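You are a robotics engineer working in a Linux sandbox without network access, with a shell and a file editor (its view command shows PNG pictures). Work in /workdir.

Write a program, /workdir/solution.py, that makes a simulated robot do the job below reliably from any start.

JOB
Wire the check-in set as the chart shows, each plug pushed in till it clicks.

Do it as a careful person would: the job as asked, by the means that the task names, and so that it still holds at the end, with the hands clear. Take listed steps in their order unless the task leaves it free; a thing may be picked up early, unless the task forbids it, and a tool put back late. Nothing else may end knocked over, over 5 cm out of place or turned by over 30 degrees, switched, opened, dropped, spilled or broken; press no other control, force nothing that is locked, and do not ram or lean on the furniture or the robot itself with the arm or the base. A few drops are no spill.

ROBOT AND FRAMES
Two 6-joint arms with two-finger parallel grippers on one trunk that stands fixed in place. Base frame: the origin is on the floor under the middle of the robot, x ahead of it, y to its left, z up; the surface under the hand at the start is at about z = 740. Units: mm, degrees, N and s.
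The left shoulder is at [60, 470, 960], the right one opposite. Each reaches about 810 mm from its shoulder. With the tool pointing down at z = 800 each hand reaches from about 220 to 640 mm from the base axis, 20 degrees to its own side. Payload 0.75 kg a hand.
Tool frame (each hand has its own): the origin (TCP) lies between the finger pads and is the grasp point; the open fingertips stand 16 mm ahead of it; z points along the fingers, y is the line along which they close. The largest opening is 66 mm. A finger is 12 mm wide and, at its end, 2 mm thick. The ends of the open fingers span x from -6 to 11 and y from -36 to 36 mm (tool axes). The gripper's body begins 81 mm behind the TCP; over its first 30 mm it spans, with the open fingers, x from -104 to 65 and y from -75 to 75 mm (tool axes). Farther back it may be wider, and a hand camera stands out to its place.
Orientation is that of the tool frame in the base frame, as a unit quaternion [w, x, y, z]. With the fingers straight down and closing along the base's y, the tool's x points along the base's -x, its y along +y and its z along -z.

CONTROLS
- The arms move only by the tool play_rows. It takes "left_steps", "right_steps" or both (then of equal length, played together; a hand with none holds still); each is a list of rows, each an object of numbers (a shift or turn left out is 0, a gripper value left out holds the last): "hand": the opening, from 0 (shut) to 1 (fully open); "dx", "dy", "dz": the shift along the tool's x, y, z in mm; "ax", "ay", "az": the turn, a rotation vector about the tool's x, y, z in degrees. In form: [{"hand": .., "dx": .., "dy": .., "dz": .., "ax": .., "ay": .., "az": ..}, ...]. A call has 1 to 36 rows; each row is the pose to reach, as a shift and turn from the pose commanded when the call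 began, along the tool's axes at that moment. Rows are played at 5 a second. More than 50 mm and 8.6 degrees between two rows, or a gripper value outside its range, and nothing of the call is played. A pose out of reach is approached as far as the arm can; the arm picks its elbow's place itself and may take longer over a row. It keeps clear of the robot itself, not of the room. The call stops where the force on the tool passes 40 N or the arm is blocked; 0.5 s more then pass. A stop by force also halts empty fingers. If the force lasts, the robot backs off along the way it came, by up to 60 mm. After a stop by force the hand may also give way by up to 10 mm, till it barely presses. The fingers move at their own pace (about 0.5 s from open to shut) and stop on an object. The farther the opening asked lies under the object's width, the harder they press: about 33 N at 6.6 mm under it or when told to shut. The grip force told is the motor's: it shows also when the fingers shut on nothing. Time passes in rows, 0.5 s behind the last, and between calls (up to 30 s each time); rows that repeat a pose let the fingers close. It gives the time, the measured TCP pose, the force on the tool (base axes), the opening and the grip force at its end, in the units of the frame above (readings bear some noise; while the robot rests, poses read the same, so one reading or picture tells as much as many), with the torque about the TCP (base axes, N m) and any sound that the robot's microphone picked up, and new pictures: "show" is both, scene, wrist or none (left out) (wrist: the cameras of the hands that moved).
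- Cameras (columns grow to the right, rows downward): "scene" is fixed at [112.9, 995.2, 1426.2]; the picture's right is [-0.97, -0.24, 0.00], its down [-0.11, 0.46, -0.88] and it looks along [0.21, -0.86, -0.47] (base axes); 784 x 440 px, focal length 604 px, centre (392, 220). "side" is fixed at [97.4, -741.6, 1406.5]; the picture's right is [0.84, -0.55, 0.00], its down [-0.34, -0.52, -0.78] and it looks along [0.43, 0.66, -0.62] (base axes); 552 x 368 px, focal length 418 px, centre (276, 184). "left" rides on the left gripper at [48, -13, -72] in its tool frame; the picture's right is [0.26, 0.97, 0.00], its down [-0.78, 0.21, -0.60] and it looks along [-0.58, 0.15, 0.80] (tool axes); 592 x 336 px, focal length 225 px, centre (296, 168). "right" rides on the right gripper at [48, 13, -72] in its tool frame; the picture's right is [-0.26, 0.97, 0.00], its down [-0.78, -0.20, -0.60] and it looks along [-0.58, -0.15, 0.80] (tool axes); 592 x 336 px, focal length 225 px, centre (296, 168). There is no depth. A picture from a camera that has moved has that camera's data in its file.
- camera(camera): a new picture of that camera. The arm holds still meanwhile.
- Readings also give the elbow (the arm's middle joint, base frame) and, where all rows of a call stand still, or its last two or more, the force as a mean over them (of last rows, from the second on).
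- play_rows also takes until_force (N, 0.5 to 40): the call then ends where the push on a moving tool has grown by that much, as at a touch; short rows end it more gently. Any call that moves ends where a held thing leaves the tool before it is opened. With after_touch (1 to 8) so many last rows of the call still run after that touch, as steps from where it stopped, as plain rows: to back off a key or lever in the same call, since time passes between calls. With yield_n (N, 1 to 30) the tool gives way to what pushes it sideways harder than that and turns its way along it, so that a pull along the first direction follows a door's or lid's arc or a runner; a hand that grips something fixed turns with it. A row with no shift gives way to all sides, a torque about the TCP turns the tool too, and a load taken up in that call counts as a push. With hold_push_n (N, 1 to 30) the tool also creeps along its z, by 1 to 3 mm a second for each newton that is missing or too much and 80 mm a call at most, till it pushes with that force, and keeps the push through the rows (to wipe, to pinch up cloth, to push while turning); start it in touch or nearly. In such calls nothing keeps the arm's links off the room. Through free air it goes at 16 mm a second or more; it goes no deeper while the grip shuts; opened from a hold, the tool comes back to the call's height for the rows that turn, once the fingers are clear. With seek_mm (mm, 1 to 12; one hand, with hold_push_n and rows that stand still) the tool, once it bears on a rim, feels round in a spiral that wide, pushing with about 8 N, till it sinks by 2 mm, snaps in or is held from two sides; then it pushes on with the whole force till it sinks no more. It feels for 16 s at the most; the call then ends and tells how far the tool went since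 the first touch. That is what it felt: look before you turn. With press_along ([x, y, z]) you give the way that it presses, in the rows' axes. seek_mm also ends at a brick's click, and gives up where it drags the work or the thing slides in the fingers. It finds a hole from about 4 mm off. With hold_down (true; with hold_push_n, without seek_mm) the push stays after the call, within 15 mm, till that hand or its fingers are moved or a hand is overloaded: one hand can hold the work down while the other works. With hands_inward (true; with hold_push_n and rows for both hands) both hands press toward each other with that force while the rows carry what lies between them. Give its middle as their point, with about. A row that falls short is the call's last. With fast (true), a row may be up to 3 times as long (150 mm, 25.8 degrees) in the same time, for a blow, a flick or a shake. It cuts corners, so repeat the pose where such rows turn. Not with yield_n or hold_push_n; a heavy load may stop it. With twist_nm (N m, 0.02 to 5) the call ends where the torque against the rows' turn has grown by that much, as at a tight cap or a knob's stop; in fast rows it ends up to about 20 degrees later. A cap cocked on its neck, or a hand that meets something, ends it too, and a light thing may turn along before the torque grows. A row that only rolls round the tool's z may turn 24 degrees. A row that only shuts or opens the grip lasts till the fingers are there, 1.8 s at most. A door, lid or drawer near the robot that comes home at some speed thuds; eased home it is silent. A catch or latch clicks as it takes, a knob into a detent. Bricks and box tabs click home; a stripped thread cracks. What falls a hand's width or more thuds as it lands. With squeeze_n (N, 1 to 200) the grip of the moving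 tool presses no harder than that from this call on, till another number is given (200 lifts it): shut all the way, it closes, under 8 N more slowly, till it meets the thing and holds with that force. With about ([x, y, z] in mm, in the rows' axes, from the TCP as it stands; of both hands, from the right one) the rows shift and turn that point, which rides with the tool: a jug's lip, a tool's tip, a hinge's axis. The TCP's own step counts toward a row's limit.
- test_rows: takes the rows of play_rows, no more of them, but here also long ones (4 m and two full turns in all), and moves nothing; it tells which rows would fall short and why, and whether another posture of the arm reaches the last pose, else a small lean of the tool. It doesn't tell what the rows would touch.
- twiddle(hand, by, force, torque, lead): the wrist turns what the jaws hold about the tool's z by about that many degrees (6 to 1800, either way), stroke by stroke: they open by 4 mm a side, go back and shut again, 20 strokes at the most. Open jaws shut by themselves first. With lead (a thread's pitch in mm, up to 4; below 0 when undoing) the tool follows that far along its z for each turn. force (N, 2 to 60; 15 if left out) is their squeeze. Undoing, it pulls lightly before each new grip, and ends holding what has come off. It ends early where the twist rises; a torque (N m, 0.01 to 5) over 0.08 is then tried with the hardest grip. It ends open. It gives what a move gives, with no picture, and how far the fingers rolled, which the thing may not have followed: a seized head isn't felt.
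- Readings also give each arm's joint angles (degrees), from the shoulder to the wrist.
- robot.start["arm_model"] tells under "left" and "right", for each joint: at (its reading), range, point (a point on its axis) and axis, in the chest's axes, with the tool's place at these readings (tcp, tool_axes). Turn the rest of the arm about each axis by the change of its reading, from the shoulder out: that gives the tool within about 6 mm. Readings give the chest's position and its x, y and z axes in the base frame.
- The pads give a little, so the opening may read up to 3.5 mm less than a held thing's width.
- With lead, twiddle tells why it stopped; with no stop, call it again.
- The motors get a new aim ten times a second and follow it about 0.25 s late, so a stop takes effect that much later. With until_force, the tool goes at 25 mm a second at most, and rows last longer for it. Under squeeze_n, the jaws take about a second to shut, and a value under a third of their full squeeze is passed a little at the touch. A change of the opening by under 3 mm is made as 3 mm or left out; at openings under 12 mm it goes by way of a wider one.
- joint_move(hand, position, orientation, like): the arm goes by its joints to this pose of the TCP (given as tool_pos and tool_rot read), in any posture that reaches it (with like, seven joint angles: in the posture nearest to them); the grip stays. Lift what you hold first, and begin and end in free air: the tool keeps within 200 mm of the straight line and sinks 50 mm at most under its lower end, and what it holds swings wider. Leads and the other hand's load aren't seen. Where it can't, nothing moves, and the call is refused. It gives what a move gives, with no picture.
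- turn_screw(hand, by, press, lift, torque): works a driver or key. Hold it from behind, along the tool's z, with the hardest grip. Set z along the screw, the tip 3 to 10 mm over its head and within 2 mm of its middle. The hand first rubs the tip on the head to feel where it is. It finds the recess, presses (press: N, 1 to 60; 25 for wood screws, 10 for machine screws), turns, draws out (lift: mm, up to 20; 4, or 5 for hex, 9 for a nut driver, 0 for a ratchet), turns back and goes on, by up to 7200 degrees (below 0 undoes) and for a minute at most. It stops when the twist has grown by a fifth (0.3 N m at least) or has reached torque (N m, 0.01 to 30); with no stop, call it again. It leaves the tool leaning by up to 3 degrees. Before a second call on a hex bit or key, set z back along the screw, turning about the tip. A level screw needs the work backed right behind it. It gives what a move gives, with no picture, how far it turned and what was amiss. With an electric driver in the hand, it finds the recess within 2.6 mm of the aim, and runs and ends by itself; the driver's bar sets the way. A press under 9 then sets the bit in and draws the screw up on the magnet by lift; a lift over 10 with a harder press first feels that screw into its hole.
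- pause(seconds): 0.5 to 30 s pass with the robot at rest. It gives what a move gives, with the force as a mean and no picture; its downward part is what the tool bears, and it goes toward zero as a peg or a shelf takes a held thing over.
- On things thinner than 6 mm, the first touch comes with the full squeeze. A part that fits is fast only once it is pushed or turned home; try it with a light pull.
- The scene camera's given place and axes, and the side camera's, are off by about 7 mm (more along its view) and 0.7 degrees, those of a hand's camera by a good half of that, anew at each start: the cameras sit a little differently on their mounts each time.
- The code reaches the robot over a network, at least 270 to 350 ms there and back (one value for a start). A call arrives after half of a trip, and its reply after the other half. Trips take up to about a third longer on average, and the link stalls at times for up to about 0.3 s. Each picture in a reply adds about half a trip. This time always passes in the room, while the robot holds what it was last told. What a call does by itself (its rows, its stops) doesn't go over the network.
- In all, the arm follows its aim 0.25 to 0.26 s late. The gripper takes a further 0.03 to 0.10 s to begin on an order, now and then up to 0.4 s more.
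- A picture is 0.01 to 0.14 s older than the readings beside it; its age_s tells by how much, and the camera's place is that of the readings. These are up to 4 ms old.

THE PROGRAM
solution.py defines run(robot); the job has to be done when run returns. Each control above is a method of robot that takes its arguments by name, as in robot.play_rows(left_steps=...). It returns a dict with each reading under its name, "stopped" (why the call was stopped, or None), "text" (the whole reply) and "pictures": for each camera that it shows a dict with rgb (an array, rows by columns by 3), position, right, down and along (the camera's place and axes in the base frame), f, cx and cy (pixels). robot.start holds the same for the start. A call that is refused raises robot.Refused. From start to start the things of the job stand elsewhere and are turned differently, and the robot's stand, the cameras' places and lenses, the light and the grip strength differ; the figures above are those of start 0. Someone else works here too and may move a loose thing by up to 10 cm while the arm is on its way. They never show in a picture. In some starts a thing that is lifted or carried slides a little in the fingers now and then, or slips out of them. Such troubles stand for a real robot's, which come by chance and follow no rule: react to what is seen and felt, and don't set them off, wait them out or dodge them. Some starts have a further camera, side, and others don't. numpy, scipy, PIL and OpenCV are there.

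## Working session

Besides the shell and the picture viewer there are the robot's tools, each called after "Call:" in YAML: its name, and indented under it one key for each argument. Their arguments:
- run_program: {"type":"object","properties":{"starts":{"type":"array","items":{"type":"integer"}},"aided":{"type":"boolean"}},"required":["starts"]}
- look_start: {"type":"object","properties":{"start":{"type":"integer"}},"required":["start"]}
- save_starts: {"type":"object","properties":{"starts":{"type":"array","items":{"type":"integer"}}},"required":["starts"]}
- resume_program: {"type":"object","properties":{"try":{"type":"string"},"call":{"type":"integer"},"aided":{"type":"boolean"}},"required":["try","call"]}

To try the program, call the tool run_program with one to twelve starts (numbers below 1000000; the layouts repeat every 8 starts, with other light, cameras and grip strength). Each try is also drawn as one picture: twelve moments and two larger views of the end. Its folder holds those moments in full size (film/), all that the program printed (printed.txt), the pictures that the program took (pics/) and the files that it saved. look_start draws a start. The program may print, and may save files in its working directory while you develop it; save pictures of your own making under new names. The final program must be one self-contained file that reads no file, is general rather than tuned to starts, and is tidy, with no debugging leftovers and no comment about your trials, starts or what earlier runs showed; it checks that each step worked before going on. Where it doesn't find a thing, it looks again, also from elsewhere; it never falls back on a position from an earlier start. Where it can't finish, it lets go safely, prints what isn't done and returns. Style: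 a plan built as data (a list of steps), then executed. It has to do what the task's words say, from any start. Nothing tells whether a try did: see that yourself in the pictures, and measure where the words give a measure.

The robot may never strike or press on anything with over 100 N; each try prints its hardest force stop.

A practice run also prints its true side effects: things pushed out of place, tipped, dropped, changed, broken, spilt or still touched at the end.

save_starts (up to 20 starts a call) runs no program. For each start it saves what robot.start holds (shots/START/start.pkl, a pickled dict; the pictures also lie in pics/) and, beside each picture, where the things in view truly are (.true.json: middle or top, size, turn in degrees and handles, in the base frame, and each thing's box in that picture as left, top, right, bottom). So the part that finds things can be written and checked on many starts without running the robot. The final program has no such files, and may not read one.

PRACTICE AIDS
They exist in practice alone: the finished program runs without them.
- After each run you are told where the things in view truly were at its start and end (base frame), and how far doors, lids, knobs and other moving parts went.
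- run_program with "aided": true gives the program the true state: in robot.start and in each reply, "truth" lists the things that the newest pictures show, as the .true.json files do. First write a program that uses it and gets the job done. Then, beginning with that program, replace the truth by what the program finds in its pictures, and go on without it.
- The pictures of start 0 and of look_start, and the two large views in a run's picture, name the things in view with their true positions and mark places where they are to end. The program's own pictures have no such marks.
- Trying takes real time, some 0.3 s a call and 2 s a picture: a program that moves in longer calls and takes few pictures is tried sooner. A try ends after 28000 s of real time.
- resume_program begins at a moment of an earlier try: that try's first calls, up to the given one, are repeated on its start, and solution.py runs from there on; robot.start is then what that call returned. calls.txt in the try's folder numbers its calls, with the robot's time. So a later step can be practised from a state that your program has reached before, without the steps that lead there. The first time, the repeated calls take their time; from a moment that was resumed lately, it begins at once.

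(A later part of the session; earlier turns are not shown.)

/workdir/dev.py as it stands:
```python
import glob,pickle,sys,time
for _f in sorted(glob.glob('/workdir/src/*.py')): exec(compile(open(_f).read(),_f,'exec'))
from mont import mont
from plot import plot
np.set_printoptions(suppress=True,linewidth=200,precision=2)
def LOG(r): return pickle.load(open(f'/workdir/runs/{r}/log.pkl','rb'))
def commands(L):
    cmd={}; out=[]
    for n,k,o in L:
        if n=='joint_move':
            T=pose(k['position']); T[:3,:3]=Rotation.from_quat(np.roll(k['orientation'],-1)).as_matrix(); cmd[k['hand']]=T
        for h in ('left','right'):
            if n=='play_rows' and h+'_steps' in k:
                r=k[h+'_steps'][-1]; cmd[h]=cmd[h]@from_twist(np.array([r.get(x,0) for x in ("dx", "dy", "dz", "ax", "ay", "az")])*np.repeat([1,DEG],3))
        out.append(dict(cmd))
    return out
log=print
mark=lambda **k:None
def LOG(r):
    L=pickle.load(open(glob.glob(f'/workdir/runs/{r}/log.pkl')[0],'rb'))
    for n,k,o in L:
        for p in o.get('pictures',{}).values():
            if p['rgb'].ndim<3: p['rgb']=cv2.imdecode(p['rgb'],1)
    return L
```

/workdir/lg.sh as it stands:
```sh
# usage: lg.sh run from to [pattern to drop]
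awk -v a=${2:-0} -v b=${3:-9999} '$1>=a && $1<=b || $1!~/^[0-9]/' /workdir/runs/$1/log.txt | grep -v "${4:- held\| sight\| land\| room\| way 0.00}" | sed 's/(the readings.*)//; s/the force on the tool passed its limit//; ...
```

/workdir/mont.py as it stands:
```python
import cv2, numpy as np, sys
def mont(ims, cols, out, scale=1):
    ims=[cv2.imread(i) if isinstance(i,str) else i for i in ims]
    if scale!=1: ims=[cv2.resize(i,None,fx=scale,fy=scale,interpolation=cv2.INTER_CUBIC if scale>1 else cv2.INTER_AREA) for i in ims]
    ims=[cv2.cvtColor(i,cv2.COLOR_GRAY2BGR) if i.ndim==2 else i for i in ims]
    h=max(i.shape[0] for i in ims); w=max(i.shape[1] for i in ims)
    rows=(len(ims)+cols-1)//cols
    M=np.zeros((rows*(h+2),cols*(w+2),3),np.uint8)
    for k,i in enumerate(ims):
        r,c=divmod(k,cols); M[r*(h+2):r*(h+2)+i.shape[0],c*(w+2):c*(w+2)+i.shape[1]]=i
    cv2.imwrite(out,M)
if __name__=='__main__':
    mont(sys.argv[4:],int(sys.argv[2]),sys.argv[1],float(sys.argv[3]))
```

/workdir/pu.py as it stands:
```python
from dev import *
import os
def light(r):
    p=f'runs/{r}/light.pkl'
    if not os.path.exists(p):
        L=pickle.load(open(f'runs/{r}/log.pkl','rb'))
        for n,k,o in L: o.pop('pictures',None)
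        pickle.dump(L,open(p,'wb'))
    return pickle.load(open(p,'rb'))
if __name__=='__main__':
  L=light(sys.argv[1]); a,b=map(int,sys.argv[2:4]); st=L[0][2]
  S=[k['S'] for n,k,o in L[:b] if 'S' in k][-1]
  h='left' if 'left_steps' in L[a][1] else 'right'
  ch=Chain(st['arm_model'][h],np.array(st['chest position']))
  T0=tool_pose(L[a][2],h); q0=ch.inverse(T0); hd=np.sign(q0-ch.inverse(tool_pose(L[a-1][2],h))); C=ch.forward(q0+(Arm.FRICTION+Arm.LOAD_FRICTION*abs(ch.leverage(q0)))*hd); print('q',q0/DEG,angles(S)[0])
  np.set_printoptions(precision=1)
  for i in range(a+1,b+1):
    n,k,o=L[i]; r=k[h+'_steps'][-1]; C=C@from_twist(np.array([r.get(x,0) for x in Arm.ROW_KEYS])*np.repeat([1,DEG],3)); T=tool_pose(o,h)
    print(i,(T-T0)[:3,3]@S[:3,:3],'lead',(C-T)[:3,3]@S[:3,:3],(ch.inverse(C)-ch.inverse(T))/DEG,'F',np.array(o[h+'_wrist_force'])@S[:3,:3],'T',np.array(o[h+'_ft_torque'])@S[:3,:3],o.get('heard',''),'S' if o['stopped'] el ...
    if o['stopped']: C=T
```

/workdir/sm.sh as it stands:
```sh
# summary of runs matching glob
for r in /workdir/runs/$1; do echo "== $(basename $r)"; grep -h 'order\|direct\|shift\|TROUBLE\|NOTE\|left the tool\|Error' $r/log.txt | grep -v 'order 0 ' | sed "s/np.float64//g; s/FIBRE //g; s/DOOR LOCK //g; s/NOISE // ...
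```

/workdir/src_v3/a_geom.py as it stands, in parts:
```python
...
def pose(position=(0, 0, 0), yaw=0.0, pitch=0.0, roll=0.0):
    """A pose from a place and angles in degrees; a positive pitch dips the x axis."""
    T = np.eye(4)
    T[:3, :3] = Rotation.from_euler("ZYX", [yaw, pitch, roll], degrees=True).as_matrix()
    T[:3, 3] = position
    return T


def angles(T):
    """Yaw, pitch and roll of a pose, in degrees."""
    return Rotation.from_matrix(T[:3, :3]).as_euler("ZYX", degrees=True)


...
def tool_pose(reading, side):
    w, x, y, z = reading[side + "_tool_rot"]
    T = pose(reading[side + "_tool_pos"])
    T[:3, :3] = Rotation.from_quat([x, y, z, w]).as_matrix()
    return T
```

Call:
run_program:
  starts: [24,25,26,27,28,29,30,31]

```text
start 24: the program ran to its end; ended at 702 s after 254 calls; force stops 0; side effects: none; picture: runs/022_start24/film.png
truly, at the start (base frame, mm): blue lead middle [345.0, 101.0, 748.0]; blue plug middle [476.0, 86.0, 752.0], turned -116.0 degrees; blue plug middle [437.0, 5.0, 752.0], turned -116.0 degrees; red lead middle [356.0, 282.0, 748.0]; red plug middle [478.0, 232.0, 752.0], turned -132.0 degrees; red plug middle [418.0, 165.0, 752.0], turned -132.0 degrees; yellow lead middle [310.0, -294.0, 750.0]; yellow plug middle [432.0, -347.0, 752.0], turned -135.0 degrees; yellow plug middle [368.0, -411.0, 752.0], turned -132.0 degrees; green lead middle [310.0, -273.0, 750.0]; green plug middle [400.0, -176.0, 752.0], turned -64.0 degrees; green plug middle [441.0, -257.0, 752.0], turned -63.0 degrees; wiring chart middle [790.0, -160.0, 938.0], turned -101.0 degrees
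truly, at the end (base frame, mm): blue lead middle [438.0, 65.0, 765.0]; blue plug middle [566.0, 178.0, 787.0], turned -100.0 degrees; blue plug middle [517.0, -85.0, 787.0], turned -102.0 degrees; red lead middle [412.0, -9.0, 765.0]; red plug middle [545.0, 65.0, 787.0], turned -101.0 degrees; red plug middle [508.0, -128.0, 787.0], turned -104.0 degrees; yellow lead middle [394.0, -139.0, 766.0]; yellow plug middle [525.0, -43.0, 786.0], turned -100.0 degrees; yellow plug middle [480.0, -279.0, 786.0], turned -101.0 degrees; green lead middle [368.0, -262.0, 766.0]; green plug middle [500.0, -172.0, 787.0], turned -100.0 degrees; green plug middle [458.0, -392.0, 787.0], turned -102.0 degrees
All eight plugs have clicked in as the chart shows.

start 25: the program ran to its end; ended at 607 s after 206 calls; force stops 0; side effects: none; picture: runs/022_start25/film.png
truly, at the start (base frame, mm): blue lead middle [286.0, 25.0, 738.0]; blue plug middle [404.0, 85.0, 742.0], turned -83.0 degrees; blue plug middle [415.0, -5.0, 742.0], turned -83.0 degrees; red lead middle [357.0, 224.0, 738.0]; red plug middle [470.0, 293.0, 742.0], turned -79.0 degrees; red plug middle [488.0, 204.0, 742.0], turned -79.0 degrees; yellow lead middle [310.0, -289.0, 738.0]; yellow plug middle [420.0, -214.0, 742.0], turned -76.0 degrees; yellow plug middle [442.0, -302.0, 742.0], turned -76.0 degrees; green lead middle [339.0, -98.0, 738.0]; green plug middle [471.0, -86.0, 742.0], turned -105.0 degrees; green plug middle [448.0, -173.0, 742.0], turned -105.0 degrees
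truly, at the end (base frame, mm): blue lead middle [414.0, 155.0, 758.0]; blue plug middle [525.0, 287.0, 777.0], turned -91.0 degrees; blue plug middle [515.0, 20.0, 777.0], turned -93.0 degrees; red lead middle [401.0, 80.0, 756.0]; red plug middle [520.0, 172.0, 777.0], turned -91.0 degrees; red plug middle [514.0, -24.0, 777.0], turned -93.0 degrees; yellow lead middle [402.0, -52.0, 757.0]; yellow plug middle [517.0, 63.0, 777.0], turned -91.0 degrees; yellow plug middle [509.0, -178.0, 777.0], turned -92.0 degrees; green lead middle [395.0, -176.0, 755.0]; green plug middle [512.0, -69.0, 777.0], turned -91.0 degrees; green plug middle [505.0, -292.0, 777.0], turned -93.0 degrees
All eight plugs have clicked in as the chart shows.

start 26: the program ran to its end; ended at 584 s after 212 calls; force stops 0; side effects: none; picture: runs/022_start26/film.png
truly, at the start (base frame, mm): blue lead middle [330.0, 134.0, 736.0]; blue plug middle [447.0, 197.0, 739.0], turned -81.0 degrees; blue plug middle [461.0, 108.0, 739.0], turned -81.0 degrees; red lead middle [317.0, 275.0, 736.0]; red plug middle [436.0, 332.0, 739.0], turned -84.0 degrees; red plug middle [445.0, 243.0, 739.0], turned -84.0 degrees; yellow lead middle [371.0, -271.0, 736.0]; yellow plug middle [439.0, -157.0, 739.0], turned -50.0 degrees; yellow plug middle [496.0, -226.0, 739.0], turned -50.0 degrees; green lead middle [353.0, -106.0, 736.0]; green plug middle [429.0, 3.0, 739.0], turned -55.0 degrees; green plug middle [481.0, -71.0, 739.0], turned -55.0 degrees
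truly, at the end (base frame, mm): blue lead middle [401.0, 193.0, 755.0]; blue plug middle [492.0, 338.0, 775.0], turned -84.0 degrees; blue plug middle [519.0, 72.0, 774.0], turned -85.0 degrees; red lead middle [398.0, 117.0, 753.0]; red plug middle [504.0, 224.0, 775.0], turned -84.0 degrees; red plug middle [525.0, 28.0, 774.0], turned -85.0 degrees; yellow lead middle [417.0, -13.0, 755.0]; yellow plug middle [515.0, 115.0, 774.0], turned -83.0 degrees; yellow plug middle [540.0, -123.0, 774.0], turned -87.0 degrees; green lead middle [428.0, -139.0, 753.0]; green plug middle [529.0, -16.0, 774.0], turned -84.0 degrees; green plug middle [552.0, -239.0, 774.0], turned -85.0 degrees
All eight plugs have clicked in as the chart shows.

start 27: the program ran to its end; ended at 671 s after 238 calls; force stops 0; side effects: none; picture: runs/022_start27/film.png
truly, at the start (base frame, mm): blue lead middle [328.0, 77.0, 738.0]; blue plug middle [456.0, 110.0, 742.0], turned -95.0 degrees; blue plug middle [448.0, 20.0, 742.0], turned -95.0 degrees; red lead middle [268.0, 194.0, 738.0]; red plug middle [386.0, 255.0, 742.0], turned -83.0 degrees; red plug middle [398.0, 166.0, 742.0], turned -83.0 degrees; yellow lead middle [280.0, -153.0, 741.0]; yellow plug middle [410.0, -228.0, 742.0], turned -132.0 degrees; yellow plug middle [300.0, -276.0, 742.0], turned -145.0 degrees; green lead middle [281.0, -133.0, 739.0]; green plug middle [390.0, -66.0, 742.0], turned -81.0 degrees; green plug middle [417.0, -152.0, 743.0], turned -84.0 degrees
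truly, at the end (base frame, mm): blue lead middle [438.0, 113.0, 755.0]; blue plug middle [559.0, 233.0, 777.0], turned -95.0 degrees; blue plug middle [526.0, -32.0, 777.0], turned -98.0 degrees; red lead middle [416.0, 37.0, 756.0]; red plug middle [545.0, 119.0, 777.0], turned -96.0 degrees; red plug middle [520.0, -75.0, 777.0], turned -100.0 degrees; yellow lead middle [406.0, -94.0, 756.0]; yellow plug middle [531.0, 11.0, 777.0], turned -96.0 degrees; yellow plug middle [501.0, -228.0, 777.0], turned -97.0 degrees; green lead middle [389.0, -216.0, 759.0]; green plug middle [487.0, -342.0, 777.0], turned 82.0 degrees; green plug middle [515.0, -120.0, 777.0], turned 83.0 degrees
All eight plugs have clicked in as the chart shows.

start 28: the program ran to its end; ended at 1047 s after 340 calls; force stops 0; side effects: none; picture: runs/022_start28/film.png
truly, at the start (base frame, mm): blue lead middle [330.0, 158.0, 746.0]; blue plug middle [478.0, 177.0, 747.0], turned -98.0 degrees; blue plug middle [411.0, 48.0, 748.0], turned -118.0 degrees; red lead middle [281.0, 249.0, 744.0]; red plug middle [348.0, 347.0, 747.0], turned -51.0 degrees; red plug middle [369.0, 340.0, 747.0], turned -27.0 degrees; yellow lead middle [293.0, -164.0, 744.0]; yellow plug middle [410.0, -101.0, 747.0], turned -82.0 degrees; yellow plug middle [423.0, -191.0, 747.0], turned -82.0 degrees; green lead middle [349.0, 58.0, 744.0]; green plug middle [459.0, 141.0, 747.0], turned -73.0 degrees; green plug middle [478.0, 44.0, 747.0], turned -74.0 degrees
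truly, at the end (base frame, mm): blue lead middle [451.0, 187.0, 771.0]; blue plug middle [502.0, 361.0, 782.0], turned -81.0 degrees; blue plug middle [531.0, 96.0, 782.0], turned -84.0 degrees; red lead middle [423.0, 154.0, 767.0]; red plug middle [515.0, 249.0, 782.0], turned -85.0 degrees; red plug middle [535.0, 53.0, 783.0], turned -85.0 degrees; yellow lead middle [468.0, 34.0, 767.0]; yellow plug middle [526.0, 140.0, 782.0], turned -84.0 degrees; yellow plug middle [551.0, -99.0, 782.0], turned -85.0 degrees; green lead middle [471.0, -49.0, 765.0]; green plug middle [525.0, 87.0, 760.0], turned -29.0 degrees; green plug middle [562.0, -213.0, 782.0], turned -87.0 degrees
176 TROUBLE no loose green plug is in sight
190 TROUBLE the plug sits badly in the fingers
205 TROUBLE the fingers don't hold the plug alone
308 TROUBLE no loose green plug is in sight
334 TROUBLE the plug lies out of reach
Not done: the green plug for D (the plug lies out of reach).

start 29: the program ran to its end; ended at 773 s after 270 calls; force stops 2, the hardest at 45 N; side effects: none; picture: runs/022_start29/film.png
truly, at the start (base frame, mm): blue lead middle [325.0, -22.0, 740.0]; blue plug middle [428.0, 61.0, 742.0], turned -71.0 degrees; blue plug middle [458.0, -24.0, 742.0], turned -72.0 degrees; red lead middle [308.0, 285.0, 738.0]; red plug middle [433.0, 329.0, 742.0], turned -90.0 degrees; red plug middle [432.0, 239.0, 742.0], turned -90.0 degrees; yellow lead middle [311.0, -257.0, 738.0]; yellow plug middle [392.0, -152.0, 742.0], turned -57.0 degrees; yellow plug middle [441.0, -227.0, 742.0], turned -57.0 degrees; green lead middle [352.0, 53.0, 738.0]; green plug middle [474.0, 105.0, 742.0], turned -87.0 degrees; green plug middle [479.0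, 15.0, 742.0], turned -87.0 degrees
truly, at the end (base frame, mm): blue lead middle [395.0, 193.0, 761.0]; blue plug middle [482.0, 352.0, 777.0], turned -80.0 degrees; blue plug middle [512.0, 87.0, 777.0], turned -84.0 degrees; red lead middle [392.0, 146.0, 757.0]; red plug middle [496.0, 239.0, 777.0], turned -84.0 degrees; red plug middle [517.0, 43.0, 777.0], turned -85.0 degrees; yellow lead middle [410.0, -4.0, 757.0]; yellow plug middle [507.0, 130.0, 777.0], turned -82.0 degrees; yellow plug middle [532.0, -108.0, 777.0], turned -87.0 degrees; green lead middle [421.0, -116.0, 755.0]; green plug middle [522.0, -1.0, 777.0], turned -84.0 degrees; green plug middle [545.0, -223.0, 777.0], turned -85.0 degrees
226 STOP stopped in row 5 (left hand): the force on the tool passed its limit at 40 N (the readings
226 TROUBLE the arm was stopped on its way
231 STOP stopped in row 5 (left hand): the force on the tool passed its limit at 45 N (the readings
231 TROUBLE the arm was stopped on its way
All eight plugs have clicked in as the chart shows.

start 30: the program ran to its end; ended at 609 s after 217 calls; force stops 0; side effects: none; picture: runs/022_start30/film.png
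truly, at the start (base frame, mm): blue lead middle [341.0, 22.0, 735.0]; blue plug middle [474.0, 34.0, 739.0], turned -105.0 degrees; blue plug middle [451.0, -53.0, 739.0], turned -105.0 degrees; red lead middle [387.0, 183.0, 735.0]; red plug middle [520.0, 174.0, 739.0], turned -113.0 degrees; red plug middle [484.0, 92.0, 739.0], turned -113.0 degrees; yellow lead middle [265.0, -202.0, 736.0]; yellow plug middle [398.0, -199.0, 739.0], turned -108.0 degrees; yellow plug middle [369.0, -285.0, 739.0], turned -109.0 degrees; green lead middle [305.0, -174.0, 735.0]; green plug middle [436.0, -151.0, 739.0], turned -100.0 degrees; green plug middle [421.0, -240.0, 739.0], turned -100.0 degrees
truly, at the end (base frame, mm): blue lead middle [437.0, 52.0, 754.0]; blue plug middle [571.0, 160.0, 774.0], turned -103.0 degrees; blue plug middle [511.0, -101.0, 773.0], turned -104.0 degrees; red lead middle [410.0, -18.0, 752.0]; red plug middle [545.0, 48.0, 773.0], turned -102.0 degrees; red plug middle [500.0, -143.0, 774.0], turned -106.0 degrees; yellow lead middle [386.0, -151.0, 754.0]; yellow plug middle [521.0, -59.0, 774.0], turned -102.0 degrees; yellow plug middle [467.0, -293.0, 774.0], turned -104.0 degrees; green lead middle [356.0, -270.0, 752.0]; green plug middle [491.0, -187.0, 774.0], turned -103.0 degrees; green plug middle [441.0, -405.0, 774.0], turned -105.0 degrees
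All eight plugs have clicked in as the chart shows.

start 31: the program ran to its end; ended at 824 s after 259 calls; force stops 0; side effects: none; picture: runs/022_start31/film.png
truly, at the start (base frame, mm): blue lead middle [281.0, 70.0, 750.0]; blue plug middle [411.0, 29.0, 753.0], turned -127.0 degrees; blue plug middle [348.0, -43.0, 754.0], turned -127.0 degrees; red lead middle [343.0, 215.0, 749.0]; red plug middle [475.0, 211.0, 753.0], turned -112.0 degrees; red plug middle [442.0, 127.0, 753.0], turned -112.0 degrees; yellow lead middle [268.0, -287.0, 749.0]; yellow plug middle [396.0, -252.0, 753.0], turned -95.0 degrees; yellow plug middle [388.0, -342.0, 753.0], turned -95.0 degrees; green lead middle [335.0, -56.0, 749.0]; green plug middle [468.0, -60.0, 753.0], turned -112.0 degrees; green plug middle [434.0, -144.0, 753.0], turned -112.0 degrees
truly, at the end (base frame, mm): blue lead middle [425.0, 87.0, 769.0]; blue plug middle [543.0, 225.0, 788.0], turned -93.0 degrees; blue plug middle [516.0, -41.0, 788.0], turned -95.0 degrees; red lead middle [412.0, 39.0, 767.0]; red plug middle [532.0, 112.0, 788.0], turned -97.0 degrees; red plug middle [512.0, -84.0, 788.0], turned -96.0 degrees; yellow lead middle [401.0, -95.0, 767.0]; yellow plug middle [521.0, 3.0, 788.0], turned -95.0 degrees; yellow plug middle [496.0, -236.0, 788.0], turned -97.0 degrees; green lead middle [383.0, -223.0, 767.0]; green plug middle [507.0, -128.0, 788.0], turned -96.0 degrees; green plug middle [484.0, -350.0, 788.0], turned -99.0 degrees
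All eight plugs have clicked in as the chart shows.
```

```bash
cd /workdir && sh sm.sh '022_start2[789]'; grep ' seat' runs/022_start27/log.txt; cat see.py see2.py
```

```text
== 022_start27
25 order 2 [B A C WRITER D MODEM HUB METER]
26 B blue[-98 64][1 1 -1] d right 32
45 A yellow[-104 -185][-34 0 6] shift 3 0 0 right 15
57 A yellow[-191 14][35 1 1] d left 32
80 C red[-166 201][15 0 0] shift 3 0 0 left 15
91 C red[-142 59][1 2 -2] d right 27
123 WRITER green[-138 -28][-17 2 3] d right 27
144 D green[-121 2][61 0 -2] d right 22
167 MODEM blue[-98 155][23 0 1] d left 27
190 HUB red[-181 259][81 -1 -2] d left 27
208 METER yellow[-177 -190][-80 0 3] d right 27
== 022_start28
26 order 3 [MODEM A METER WRITER D B C HUB]
27 MODEM blue[-57 108][-14 2 -2] d left 22
46 A yellow[-153 -162][2 1 -1] shift 3 0 0 right 15
58 A yellow[-189 -1][48 1 -1] d left 27
80 METER yellow[-145 -235][-74 -1 3] d right 27
99 WRITER green[-71 -25][10 2 0] d right 37
124 D green[-81 82][52 0 -3] shift 4 0 -25 left 25
138 D green[-52 9][5 5 9] shift 3 0 0 left 15
176 TROUBLE no loose green plug is in sight
177 B blue[-165 -54][-66 2 21] d left 27
190 TROUBLE the plug sits badly in the fingers
196 B blue[-151 -50][-80 0 5] d left 27
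205 TROUBLE the fingers dont hold the plug alone
211 B blue[-146 -49][-75 0 10] direct 2 0 0 left 27
239 C red[-133 259][68 0 -3] d left 27
260 HUB red[-168 289][76 0 -4] d left 27
282 order 3 [D]
308 TROUBLE no loose green plug is in sight
332 order 6 [D]
334 TROUBLE the plug lies out of reach
== 022_start29
30 order 4 [MODEM A METER WRITER D B C HUB]
31 MODEM blue[-100 4][13 2 0] d left 18
51 A yellow[-159 -202][27 0 -2] shift 3 0 0 right 15
62 A yellow[-161 -19][34 0 -1] d left 27
83 METER yellow[-117 -240][-69 -1 3] d right 27
100 WRITER green[-57 -33][-53 1 4] shift 3 0 0 left 15
113 WRITER green[-170 -125][-69 1 4] d right 27
135 D green[-27 19][25 2 -4] direct 1 0 0 left 37
152 B blue[-96 -34][-67 -1 10] d left 27
180 NOTE pivot
186 B blue[-102 1][-56 -1 9] d left 22
204 C red[-77 181][-7 1 0] d left 27
224 HUB red[-55 276][41 2 0] d left 27
226 TROUBLE the arm was stopped on its way
229 HUB red[-55 276][42 -1 0] direct 2 0 0 left 27
231 TROUBLE the arm was stopped on its way
233 HUB red[-55 276][41 0 -1] shift 5 -32 0 left 15
248 HUB red[-51 207][18 3 -4] d left 27
231  seat FIBRE MODEM [ 1.  10.9  0.9 11.6]
231  seat DOOR LOCK HUB []
232  seat DOOR LOCK HUB [ 1.  11.1  0.9 12.2]
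232  seat A []
234  seat A []
235  seat A [ 1.  11.2  0.9 12.1]
235  seat B [ 1.  12.1  0.9 12.9]
235  seat C [ 1.  10.5  0.9 11.3]
235  seat D [ 1.  11.5  0.9 12.2]
235  seat NOISE METER []
236  seat NOISE METER []
237  seat NOISE METER [ 1.  11.2  0.9 11.6]
237  seat CARD WRITER [ 1.  12.   0.9 12.5]
from dev import *
L=LOG(sys.argv[1]); ims=[]; mode=sys.argv[2]
x0,y0,w,hh,z,cols={'z':(236,70,120,130,2.5,4),'m':(196,10,200,180,1.5,4),'f':(0,0,592,336,1,2)}[mode]
for i in map(int,sys.argv[3:]):
    while not L[i][2].get('pictures'): i-=1
    n,k,o=L[i]; h=list(o['pictures'])[0]; pic=Picture(o['pictures'][h]); M=[k['mount'] for n,k,o in L if k.get('h')==h][0]
    c=pic.rgb[y0:y0+hh,x0:x0+w,::-1]; c=255*(c/max(c.max(),100))**.75
    im=cv2.resize(c.astype(np.uint8),None,fx=z,fy=z,interpolation=cv2.INTER_CUBIC)
    def dot(uv,c):
        for u in uv: cv2.circle(im,tuple(np.round((u-[x0,y0]+.5)*z-.5).astype(int)),int(z>2),c,-1)
    if k.get('held') is not None: dot(pic.outline(M@k['held'],PLUG,4)[1],(255,255,0))
    for c,P,s in k.get('plugs',[]): dot(pic.outline(M@inv(k['tool'])@P,PLUG,3)[1],(255,0,255))
    if 'tool' in k:
        for s in SOCKETS: dot(pic.project(apply(M@inv(k['tool'])@socket_pose(s),block([0],[-6.5,6.5],[-4.7,4.7]))),(0,255,0))
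    cv2.putText(im,str(i),(5,20),0,.6,(255,0,255)); ims.append(im)
mont(ims,min(cols,len(ims)),'v/a.png')
from dev import *
ims=[]
for a in sys.argv[1:]:
    if '_' in a: L=LOG(a); continue
    i=int(a)
    while not L[i][2].get('pictures'): i-=1
    n,k,o=L[i]; h=list(o['pictures'])[0]; pic=Picture(o['pictures'][h]); M=[k['mount'] for n,k,o in L if k.get('h')==h][0]
    x0,y0,w,hh,z=146,0,300,230,1
    c=pic.rgb[y0:y0+hh,x0:x0+w,::-1]; c=255*(c/max(c.max(),100))**.75
    im=np.ascontiguousarray(c.astype(np.uint8))
    def dot(uv,c):
        for u in uv: cv2.circle(im,tuple(np.round((u-[x0,y0]+.5)*z-.5).astype(int)),0,c,-1)
    if k.get('held') is not None: dot(pic.outline(M@k['held'],PLUG,3)[1],(255,255,0))
    for c,P,s in k.get('plugs',[]): dot(pic.outline(M@inv(k['tool'])@P,PLUG,3)[1],(255,0,255))
    cv2.putText(im,str(i),(5,20),0,.6,(255,0,255)); ims.append(im)
mont(ims,min(4,len(ims)),'v/a.png')
```

View /workdir/runs/022_start27/film.png

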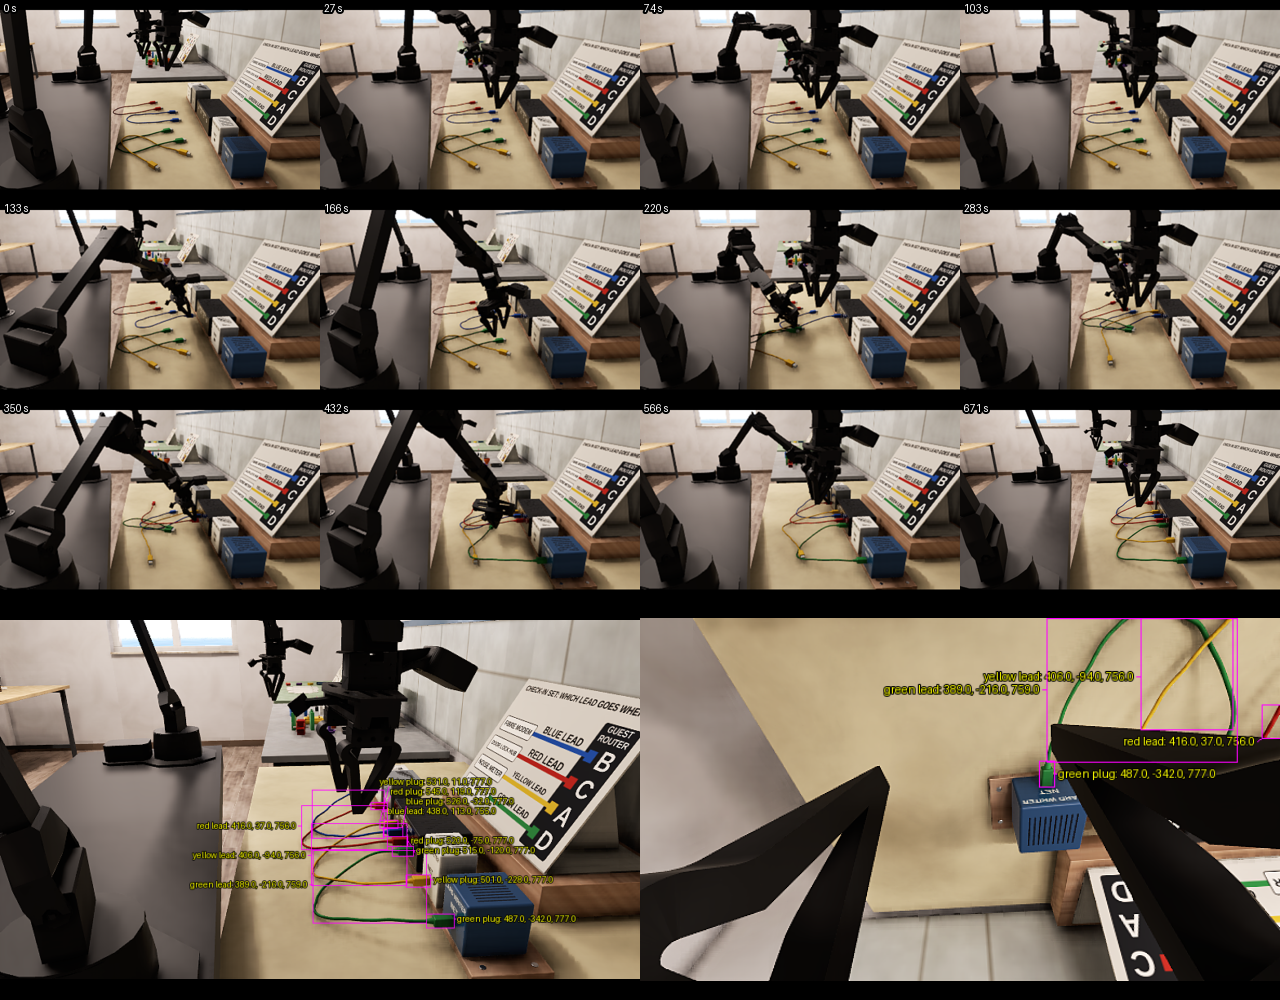

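```bash
cd /workdir && sh lg.sh 022_start27 100 168; python3 see.py 022_start27 z 127 132 133 148 153 154 35 232
```

```text
101 opening 13.90
106 lined [-3.5 0.9 0.8]
111 lined [-4.2 1.2 -0. ]
116 lined [-3.7 -0.6 0.7]
118 push 6 [ 4.6 -0.1 0.3] [-12.3, -5.9, 4.5] None
119 push 12 [ 9.4 -0.3 0.6] [-14.5, -3.9, 3.1] snap
123 CARD WRITER green[-138.9 -28.8 -35.7][-17 2 3] direct 0.00 0 0 right 27
125 way 0.41 [-20. -10. 0.] 1883
132 opening 13.80
137 lined [-3.6 -0.1 0.7]
139 push 6 [ 8.6 -0.6 -0.6] [-10.3, 0.1, 3.6] None
140 push 12 [11.8 -0.8 -0.4] [-15.5, -0.4, 3.2] snap
144 D green[-121. 2.8 -34.6][61 0 -2] direct 0.22 0 0 right 22
146 way 1.12 [-40. -35. 0.] 1342
154 opening 13.80
159 lined [-4.2 0.6 0.2]
161 push 6 [ 8. -0. -0.] [-4.6, 2.7, 1.5] None
162 push 12 [12.2 -0.6 -0.3] [-16.0, -3.6, 4.2] snap
167 FIBRE MODEM blue[-98.2 155.2 -35. ][23 0 1] direct 0.00 0 0 left 27
cpu 54
```

View /workdir/v/a.png

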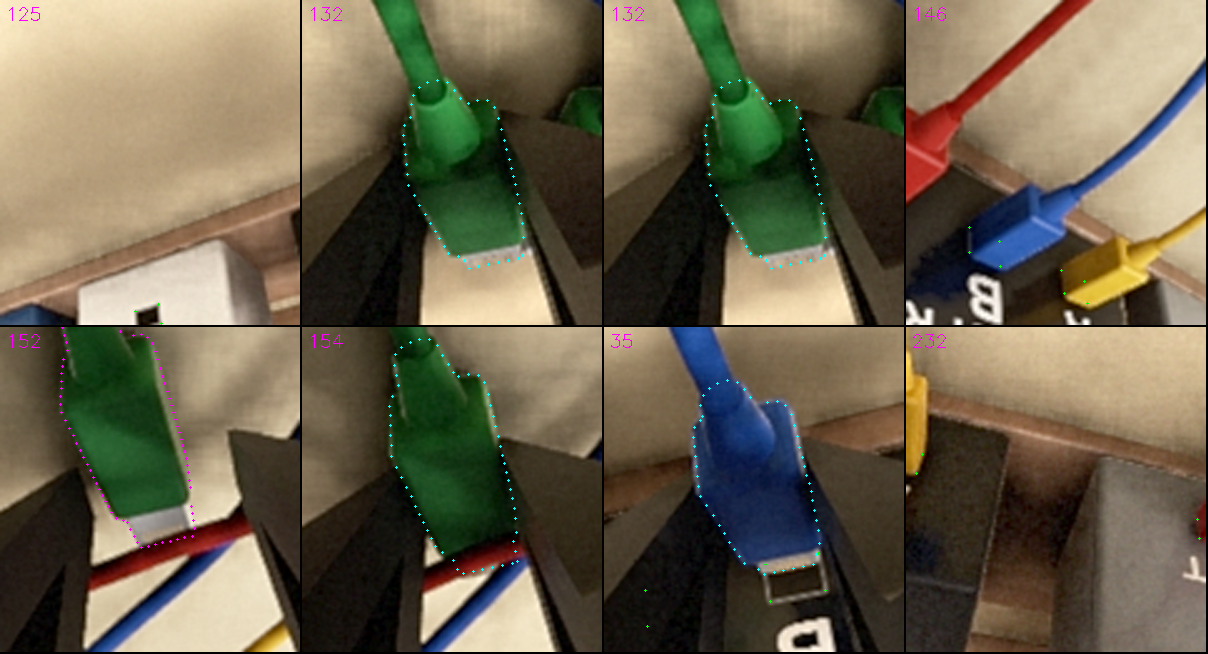

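```bash
cd /workdir && sh lg.sh 022_start28 20 30; sh lg.sh 022_start28 95 180 ' held\| land\| room'; python3 see.py 022_start28 f 24 25 99 124 127 137 138 152
```

```text
26 blue[-58.9 108.9 -34.5][-18 6 -10] blue[-137.7 -13.2 -34.5][-37 6 -4] red[-170.1 289.7 -34.7][33 -1 -7] red[-150.3 280.1 -34.6][ 54 0 -16] green[-80.2 73.9 -34.8][ 8 2
26 order 3.53 ['FIBRE MODEM', 'A', 'NOISE METER', 'CARD WRITER', 'D', 'B', 'C', 'DOOR LOCK HUB']
27 FIBRE MODEM blue[-57.8 108. -34.7][-14 2 -2] direct 0.00 0 0 left 22
cpu 75
99 CARD WRITER green[-71.2 -25. -34.6][10 2 0] direct 0.91 0 0 right 37
101 sight green[-71.2 -24.9 -35. ][11 0 0] 1.98
101 way 0.00 [0. 0. 0.] 12
103 sight green[-71.1 -24.7 -35.4][11 -1 2] 1.84
105 opening 14.10
110 lined [-4.2 1.3 0.3]
112 push 6 [ 0.9 2.3 -2.7] [-12.6, -2.5, 4.6] None
116 lined [-4.3 0.4 1.2]
118 push 6 [ 7.5 -0.2 -0.2] [-7.4, 0.4, 2.6] None
119 push 12 [11.3 -0.4 -0. ] [-15.8, -3.4, 1.7] snap
124 rest 0.91 [-55. -20. -34.5] 30.00
124 D green[-81.5 82.2 -34.7][52 0 -3] shift 4.41 0 -25 left 25
125 sight green[-81.4 82.2 -35. ][52 2 -2] 2.00
126 sight green[-81.5 82.4 -35. ][53 0 0] 1.79
126 way 0.00 [0. 0. 0.] 314
130 sight green[-81.4 82.1 -35.6][53 0 1] 2.00
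132 opening 14.10
138 rest 1.76 [-175. -80. -34.5] -10.00
138 D green[-52.7 9. -34.8][5 5 9] shift 3.58 0 0 left 15
139 sight green[-52.5 8.6 -35.1][5 6 2] 2.00
139 way 0.00 [0. 0. 0.] 659
141 sight green[-52.1 8.9 -35.1][5 9 3] 1.89
143 opening 14.10
176 TROUBLE no loose green plug is in sight
177 B blue[-165.7 -54.2 -34.3][-66 2 21] direct 0.06 0 0 left 27
178 sight blue[-166.1 -54.2 -34.2][-70 -1 -4] 1.56
179 sight blue[-165.9 -54.8 -34.2][-69 0 26] 1.72
179 way 0.47 [20. 5. 0.] 1420
cpu 75
```

View /workdir/v/a.png

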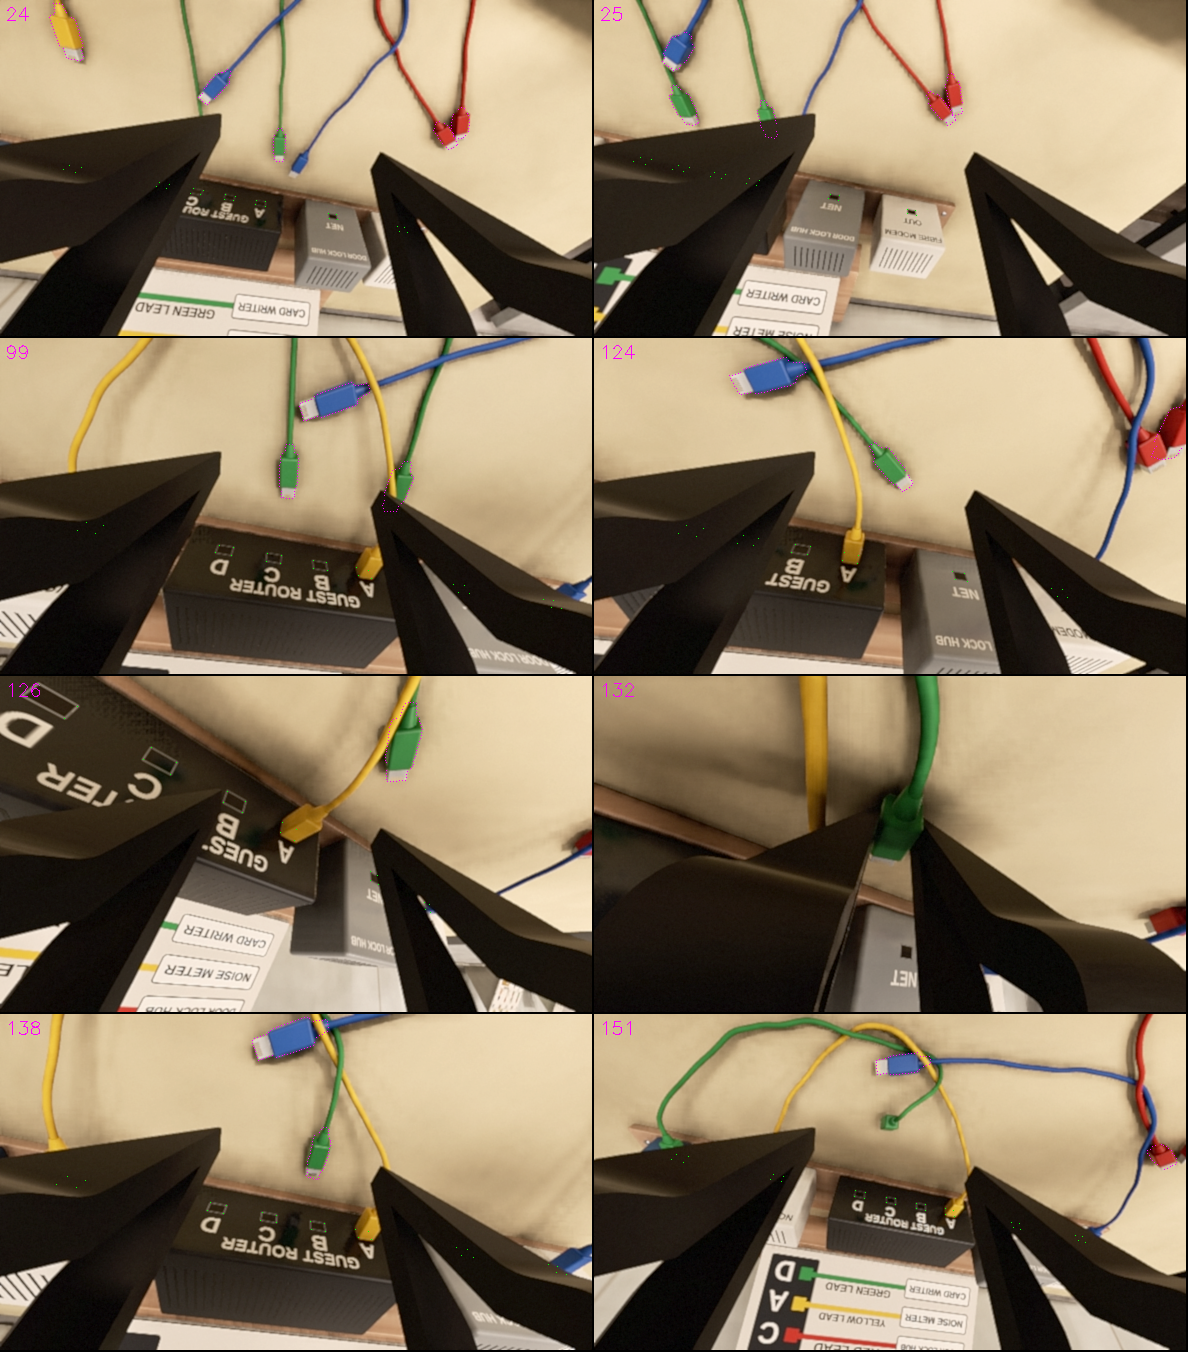

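```bash
cd /workdir && sh lg.sh 022_start28 180 345 ' held\| land\| room\| seat\| sight\| push\| lined'; python3 see.py 022_start28 f 149 150 177 211 239 284 310 334
```

```text
187 opening 14.10
190 TROUBLE the plug sits badly in the fingers
196 B blue[-151.2 -50.9 -34.7][-80 0 5] direct 0.00 0 0 left 27
198 way 0.50 [20. 5. 0.] 756
205 opening 15.90
205 TROUBLE the fingers don't hold the plug alone
211 B blue[-146.7 -49.6 -34.8][-75 0 10] direct 2.80 0 0 left 27
213 way 0.14 [5. 5. 0.] 815
221 opening 14.10
239 C red[-133.1 259.6 -34.7][68 0 -3] direct 0.00 0 0 left 27
241 way 0.46 [15. 5. 0.] 458
248 opening 14.10
260 DOOR LOCK HUB red[-168.9 289.1 -35.4][76 0 -4] direct 0.01 0 0 left 27
261 way 0.00 [0. 0. 0.] 0
265 opening 14.10
282 order 3.73 ['D']
332 order 6.74 ['D']
334 TROUBLE the plug lies out of reach
cpu 75
```

View /workdir/v/a.png

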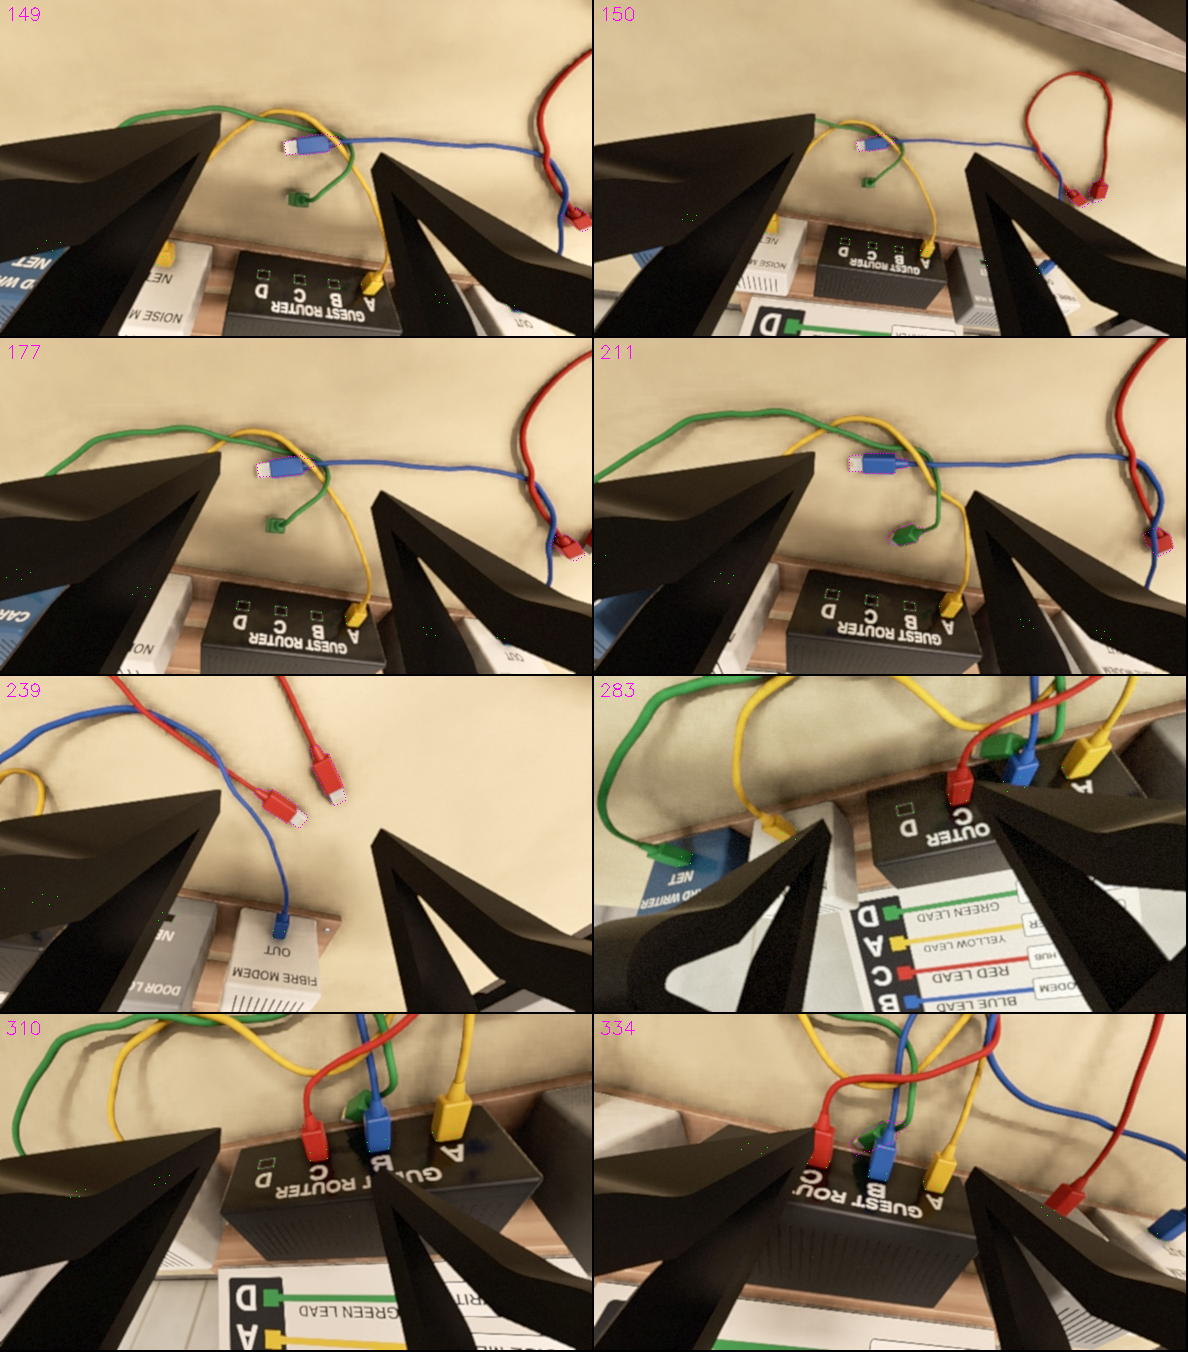

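```bash
cd /workdir && cat dev.py off.py; cat > q1.py <<'E'
from dev import *
L=LOG(sys.argv[1])
for i in range(int(sys.argv[2]),int(sys.argv[3])):
    n,k,o=L[i]; h='left' if 'left_steps' in k else 'right'
    print(i,h,len(k[h+'_steps']),o[h+'_tool_pos'],angles(tool_pose(o,h)@pose(pitch=180)).round(),o[h+'_wrist_force'],o[h+'_joint angles'],(o['stopped'] or '')[:400])
E
python3 q1.py 022_start29 223 234; python3 see.py 022_start29 f 225 226 230 231
```

```text
import glob,pickle,sys,time
for _f in sorted(glob.glob('/workdir/src/*.py')): exec(compile(open(_f).read(),_f,'exec'))
from mont import mont
from plot import plot
np.set_printoptions(suppress=True,linewidth=200,precision=2)
def LOG(r): return pickle.load(open(f'/workdir/runs/{r}/log.pkl','rb'))
def commands(L):
    cmd={}; out=[]
    for n,k,o in L:
        if n=='joint_move':
            T=pose(k['position']); T[:3,:3]=Rotation.from_quat(np.roll(k['orientation'],-1)).as_matrix(); cmd[k['hand']]=T
        for h in ('left','right'):
            if n=='play_rows' and h+'_steps' in k:
                r=k[h+'_steps'][-1]; cmd[h]=cmd[h]@from_twist(np.array([r.get(x,0) for x in ("dx", "dy", "dz", "ax", "ay", "az")])*np.repeat([1,DEG],3))
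        out.append(dict(cmd))
    return out
log=print
mark=lambda **k:None
def LOG(r):
    L=pickle.load(open(glob.glob(f'/workdir/runs/{r}/log.pkl')[0],'rb'))
    for n,k,o in L:
        for p in o.get('pictures',{}).values():
            if p['rgb'].ndim<3: p['rgb']=cv2.imdecode(p['rgb'],1)
    return L
from pu import *
import dev
def job(r):
    L=light(r)
    class R: start=L[0][2]; Refused=KeyError
    J=Job(R); J.bench.calibration.set_pose=[k['S'] for n,k,o in L if 'S' in k][-1]; return J
if __name__=='__main__':
  J=job('018_start1'); h=J.hands[0]
  for P in (pose([-113,-6,LYING],9),pose([-110,106,LYING],25),pose([-110,290,LYING],0)):
    for tilt in (-10,0,10,20,30):
        row=[]
        for roll in (-44,-38,-31,-20,0,20,31,38,44):
            g=Grip(h,tilt,-22,roll=roll); T=g.tool(P,[0,0,1]); row.append('%5.1f%s'%(h.arm.chain.strain(h.calibration.joints(h.arm,T)),' ' if h.is_clear(T) else 'c'))
        print(tilt,*row, (apply(T,h.HULL)[:,2]-TABLE).min().round(),h.HULL[apply(T,h.HULL)[:,2].argmin()])
223 left 9 [300.9, 219.0, 942.4] [ 6. 14. -1.] [1.1, -0.1, -4.8] [40.1, 7.9, 0.0, 104.2, 11.0, 77.6, 42.3] 
224 left 9 [411.6, 332.5, 854.4] [ 5. -1. -0.] [0.1, -1.8, 2.1] [21.4, 15.0, 0.0, 112.0, 0.0, 52.3, 26.5] 
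225 left 13 [431.3, 318.6, 822.5] [ 46. -27.  -1.] [-3.1, 3.9, 1.6] [34.9, 21.6, 0.0, 114.5, -38.4, 45.3, 108.2] 
226 left 5 [463.8, 298.1, 828.5] [ 48. -27.   1.] [-4.0, -0.3, 5.1] [34.9, 27.8, 0.0, 101.8, -33.9, 53.8, 104.7] stopped in row 5 (left hand): the force on the tool passed its limit at 40 N (the readings are from after the stop); the commanded pose is now the measured one
227 left 14 [470.2, 234.9, 864.1] [ 5. -1. -0.] [-8.3, 3.7, 0.3] [29.9, 29.3, 0.0, 86.0, -0.2, 63.8, 34.7] 
228 left 7 [408.9, 331.0, 850.6] [ 5. -1. -1.] [7.1, -4.7, -2.9] [21.6, 15.0, 0.0, 112.8, 0.4, 51.2, 25.9] 
229 left 5 [404.5, 377.4, 849.4] [ 5. -1. -0.] [6.8, -2.3, -2.5] [15.0, 12.4, 0.0, 117.2, 0.1, 49.6, 19.7] 
230 left 14 [433.3, 316.0, 822.4] [ 47. -27.  -1.] [-1.0, 0.7, 2.2] [35.3, 22.2, 0.0, 113.7, -38.6, 46.0, 109.9] 
231 left 5 [463.1, 300.1, 827.5] [ 49. -27.   2.] [-3.6, -1.2, 6.8] [34.7, 27.8, 0.0, 101.9, -33.7, 54.0, 104.7] stopped in row 5 (left hand): the force on the tool passed its limit at 45 N (the readings are from after the stop); the commanded pose is now the measured one
232 left 14 [469.6, 232.7, 865.2] [ 4. -1. -1.] [-8.4, 3.9, 0.3] [30.1, 29.0, 0.0, 86.4, 0.0, 63.2, 34.5] 
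233 left 7 [408.6, 331.8, 852.3] [ 5. -1. -1.] [6.6, -3.1, -2.9] [21.5, 14.7, 0.0, 113.0, 0.3, 51.2, 26.1] 
```

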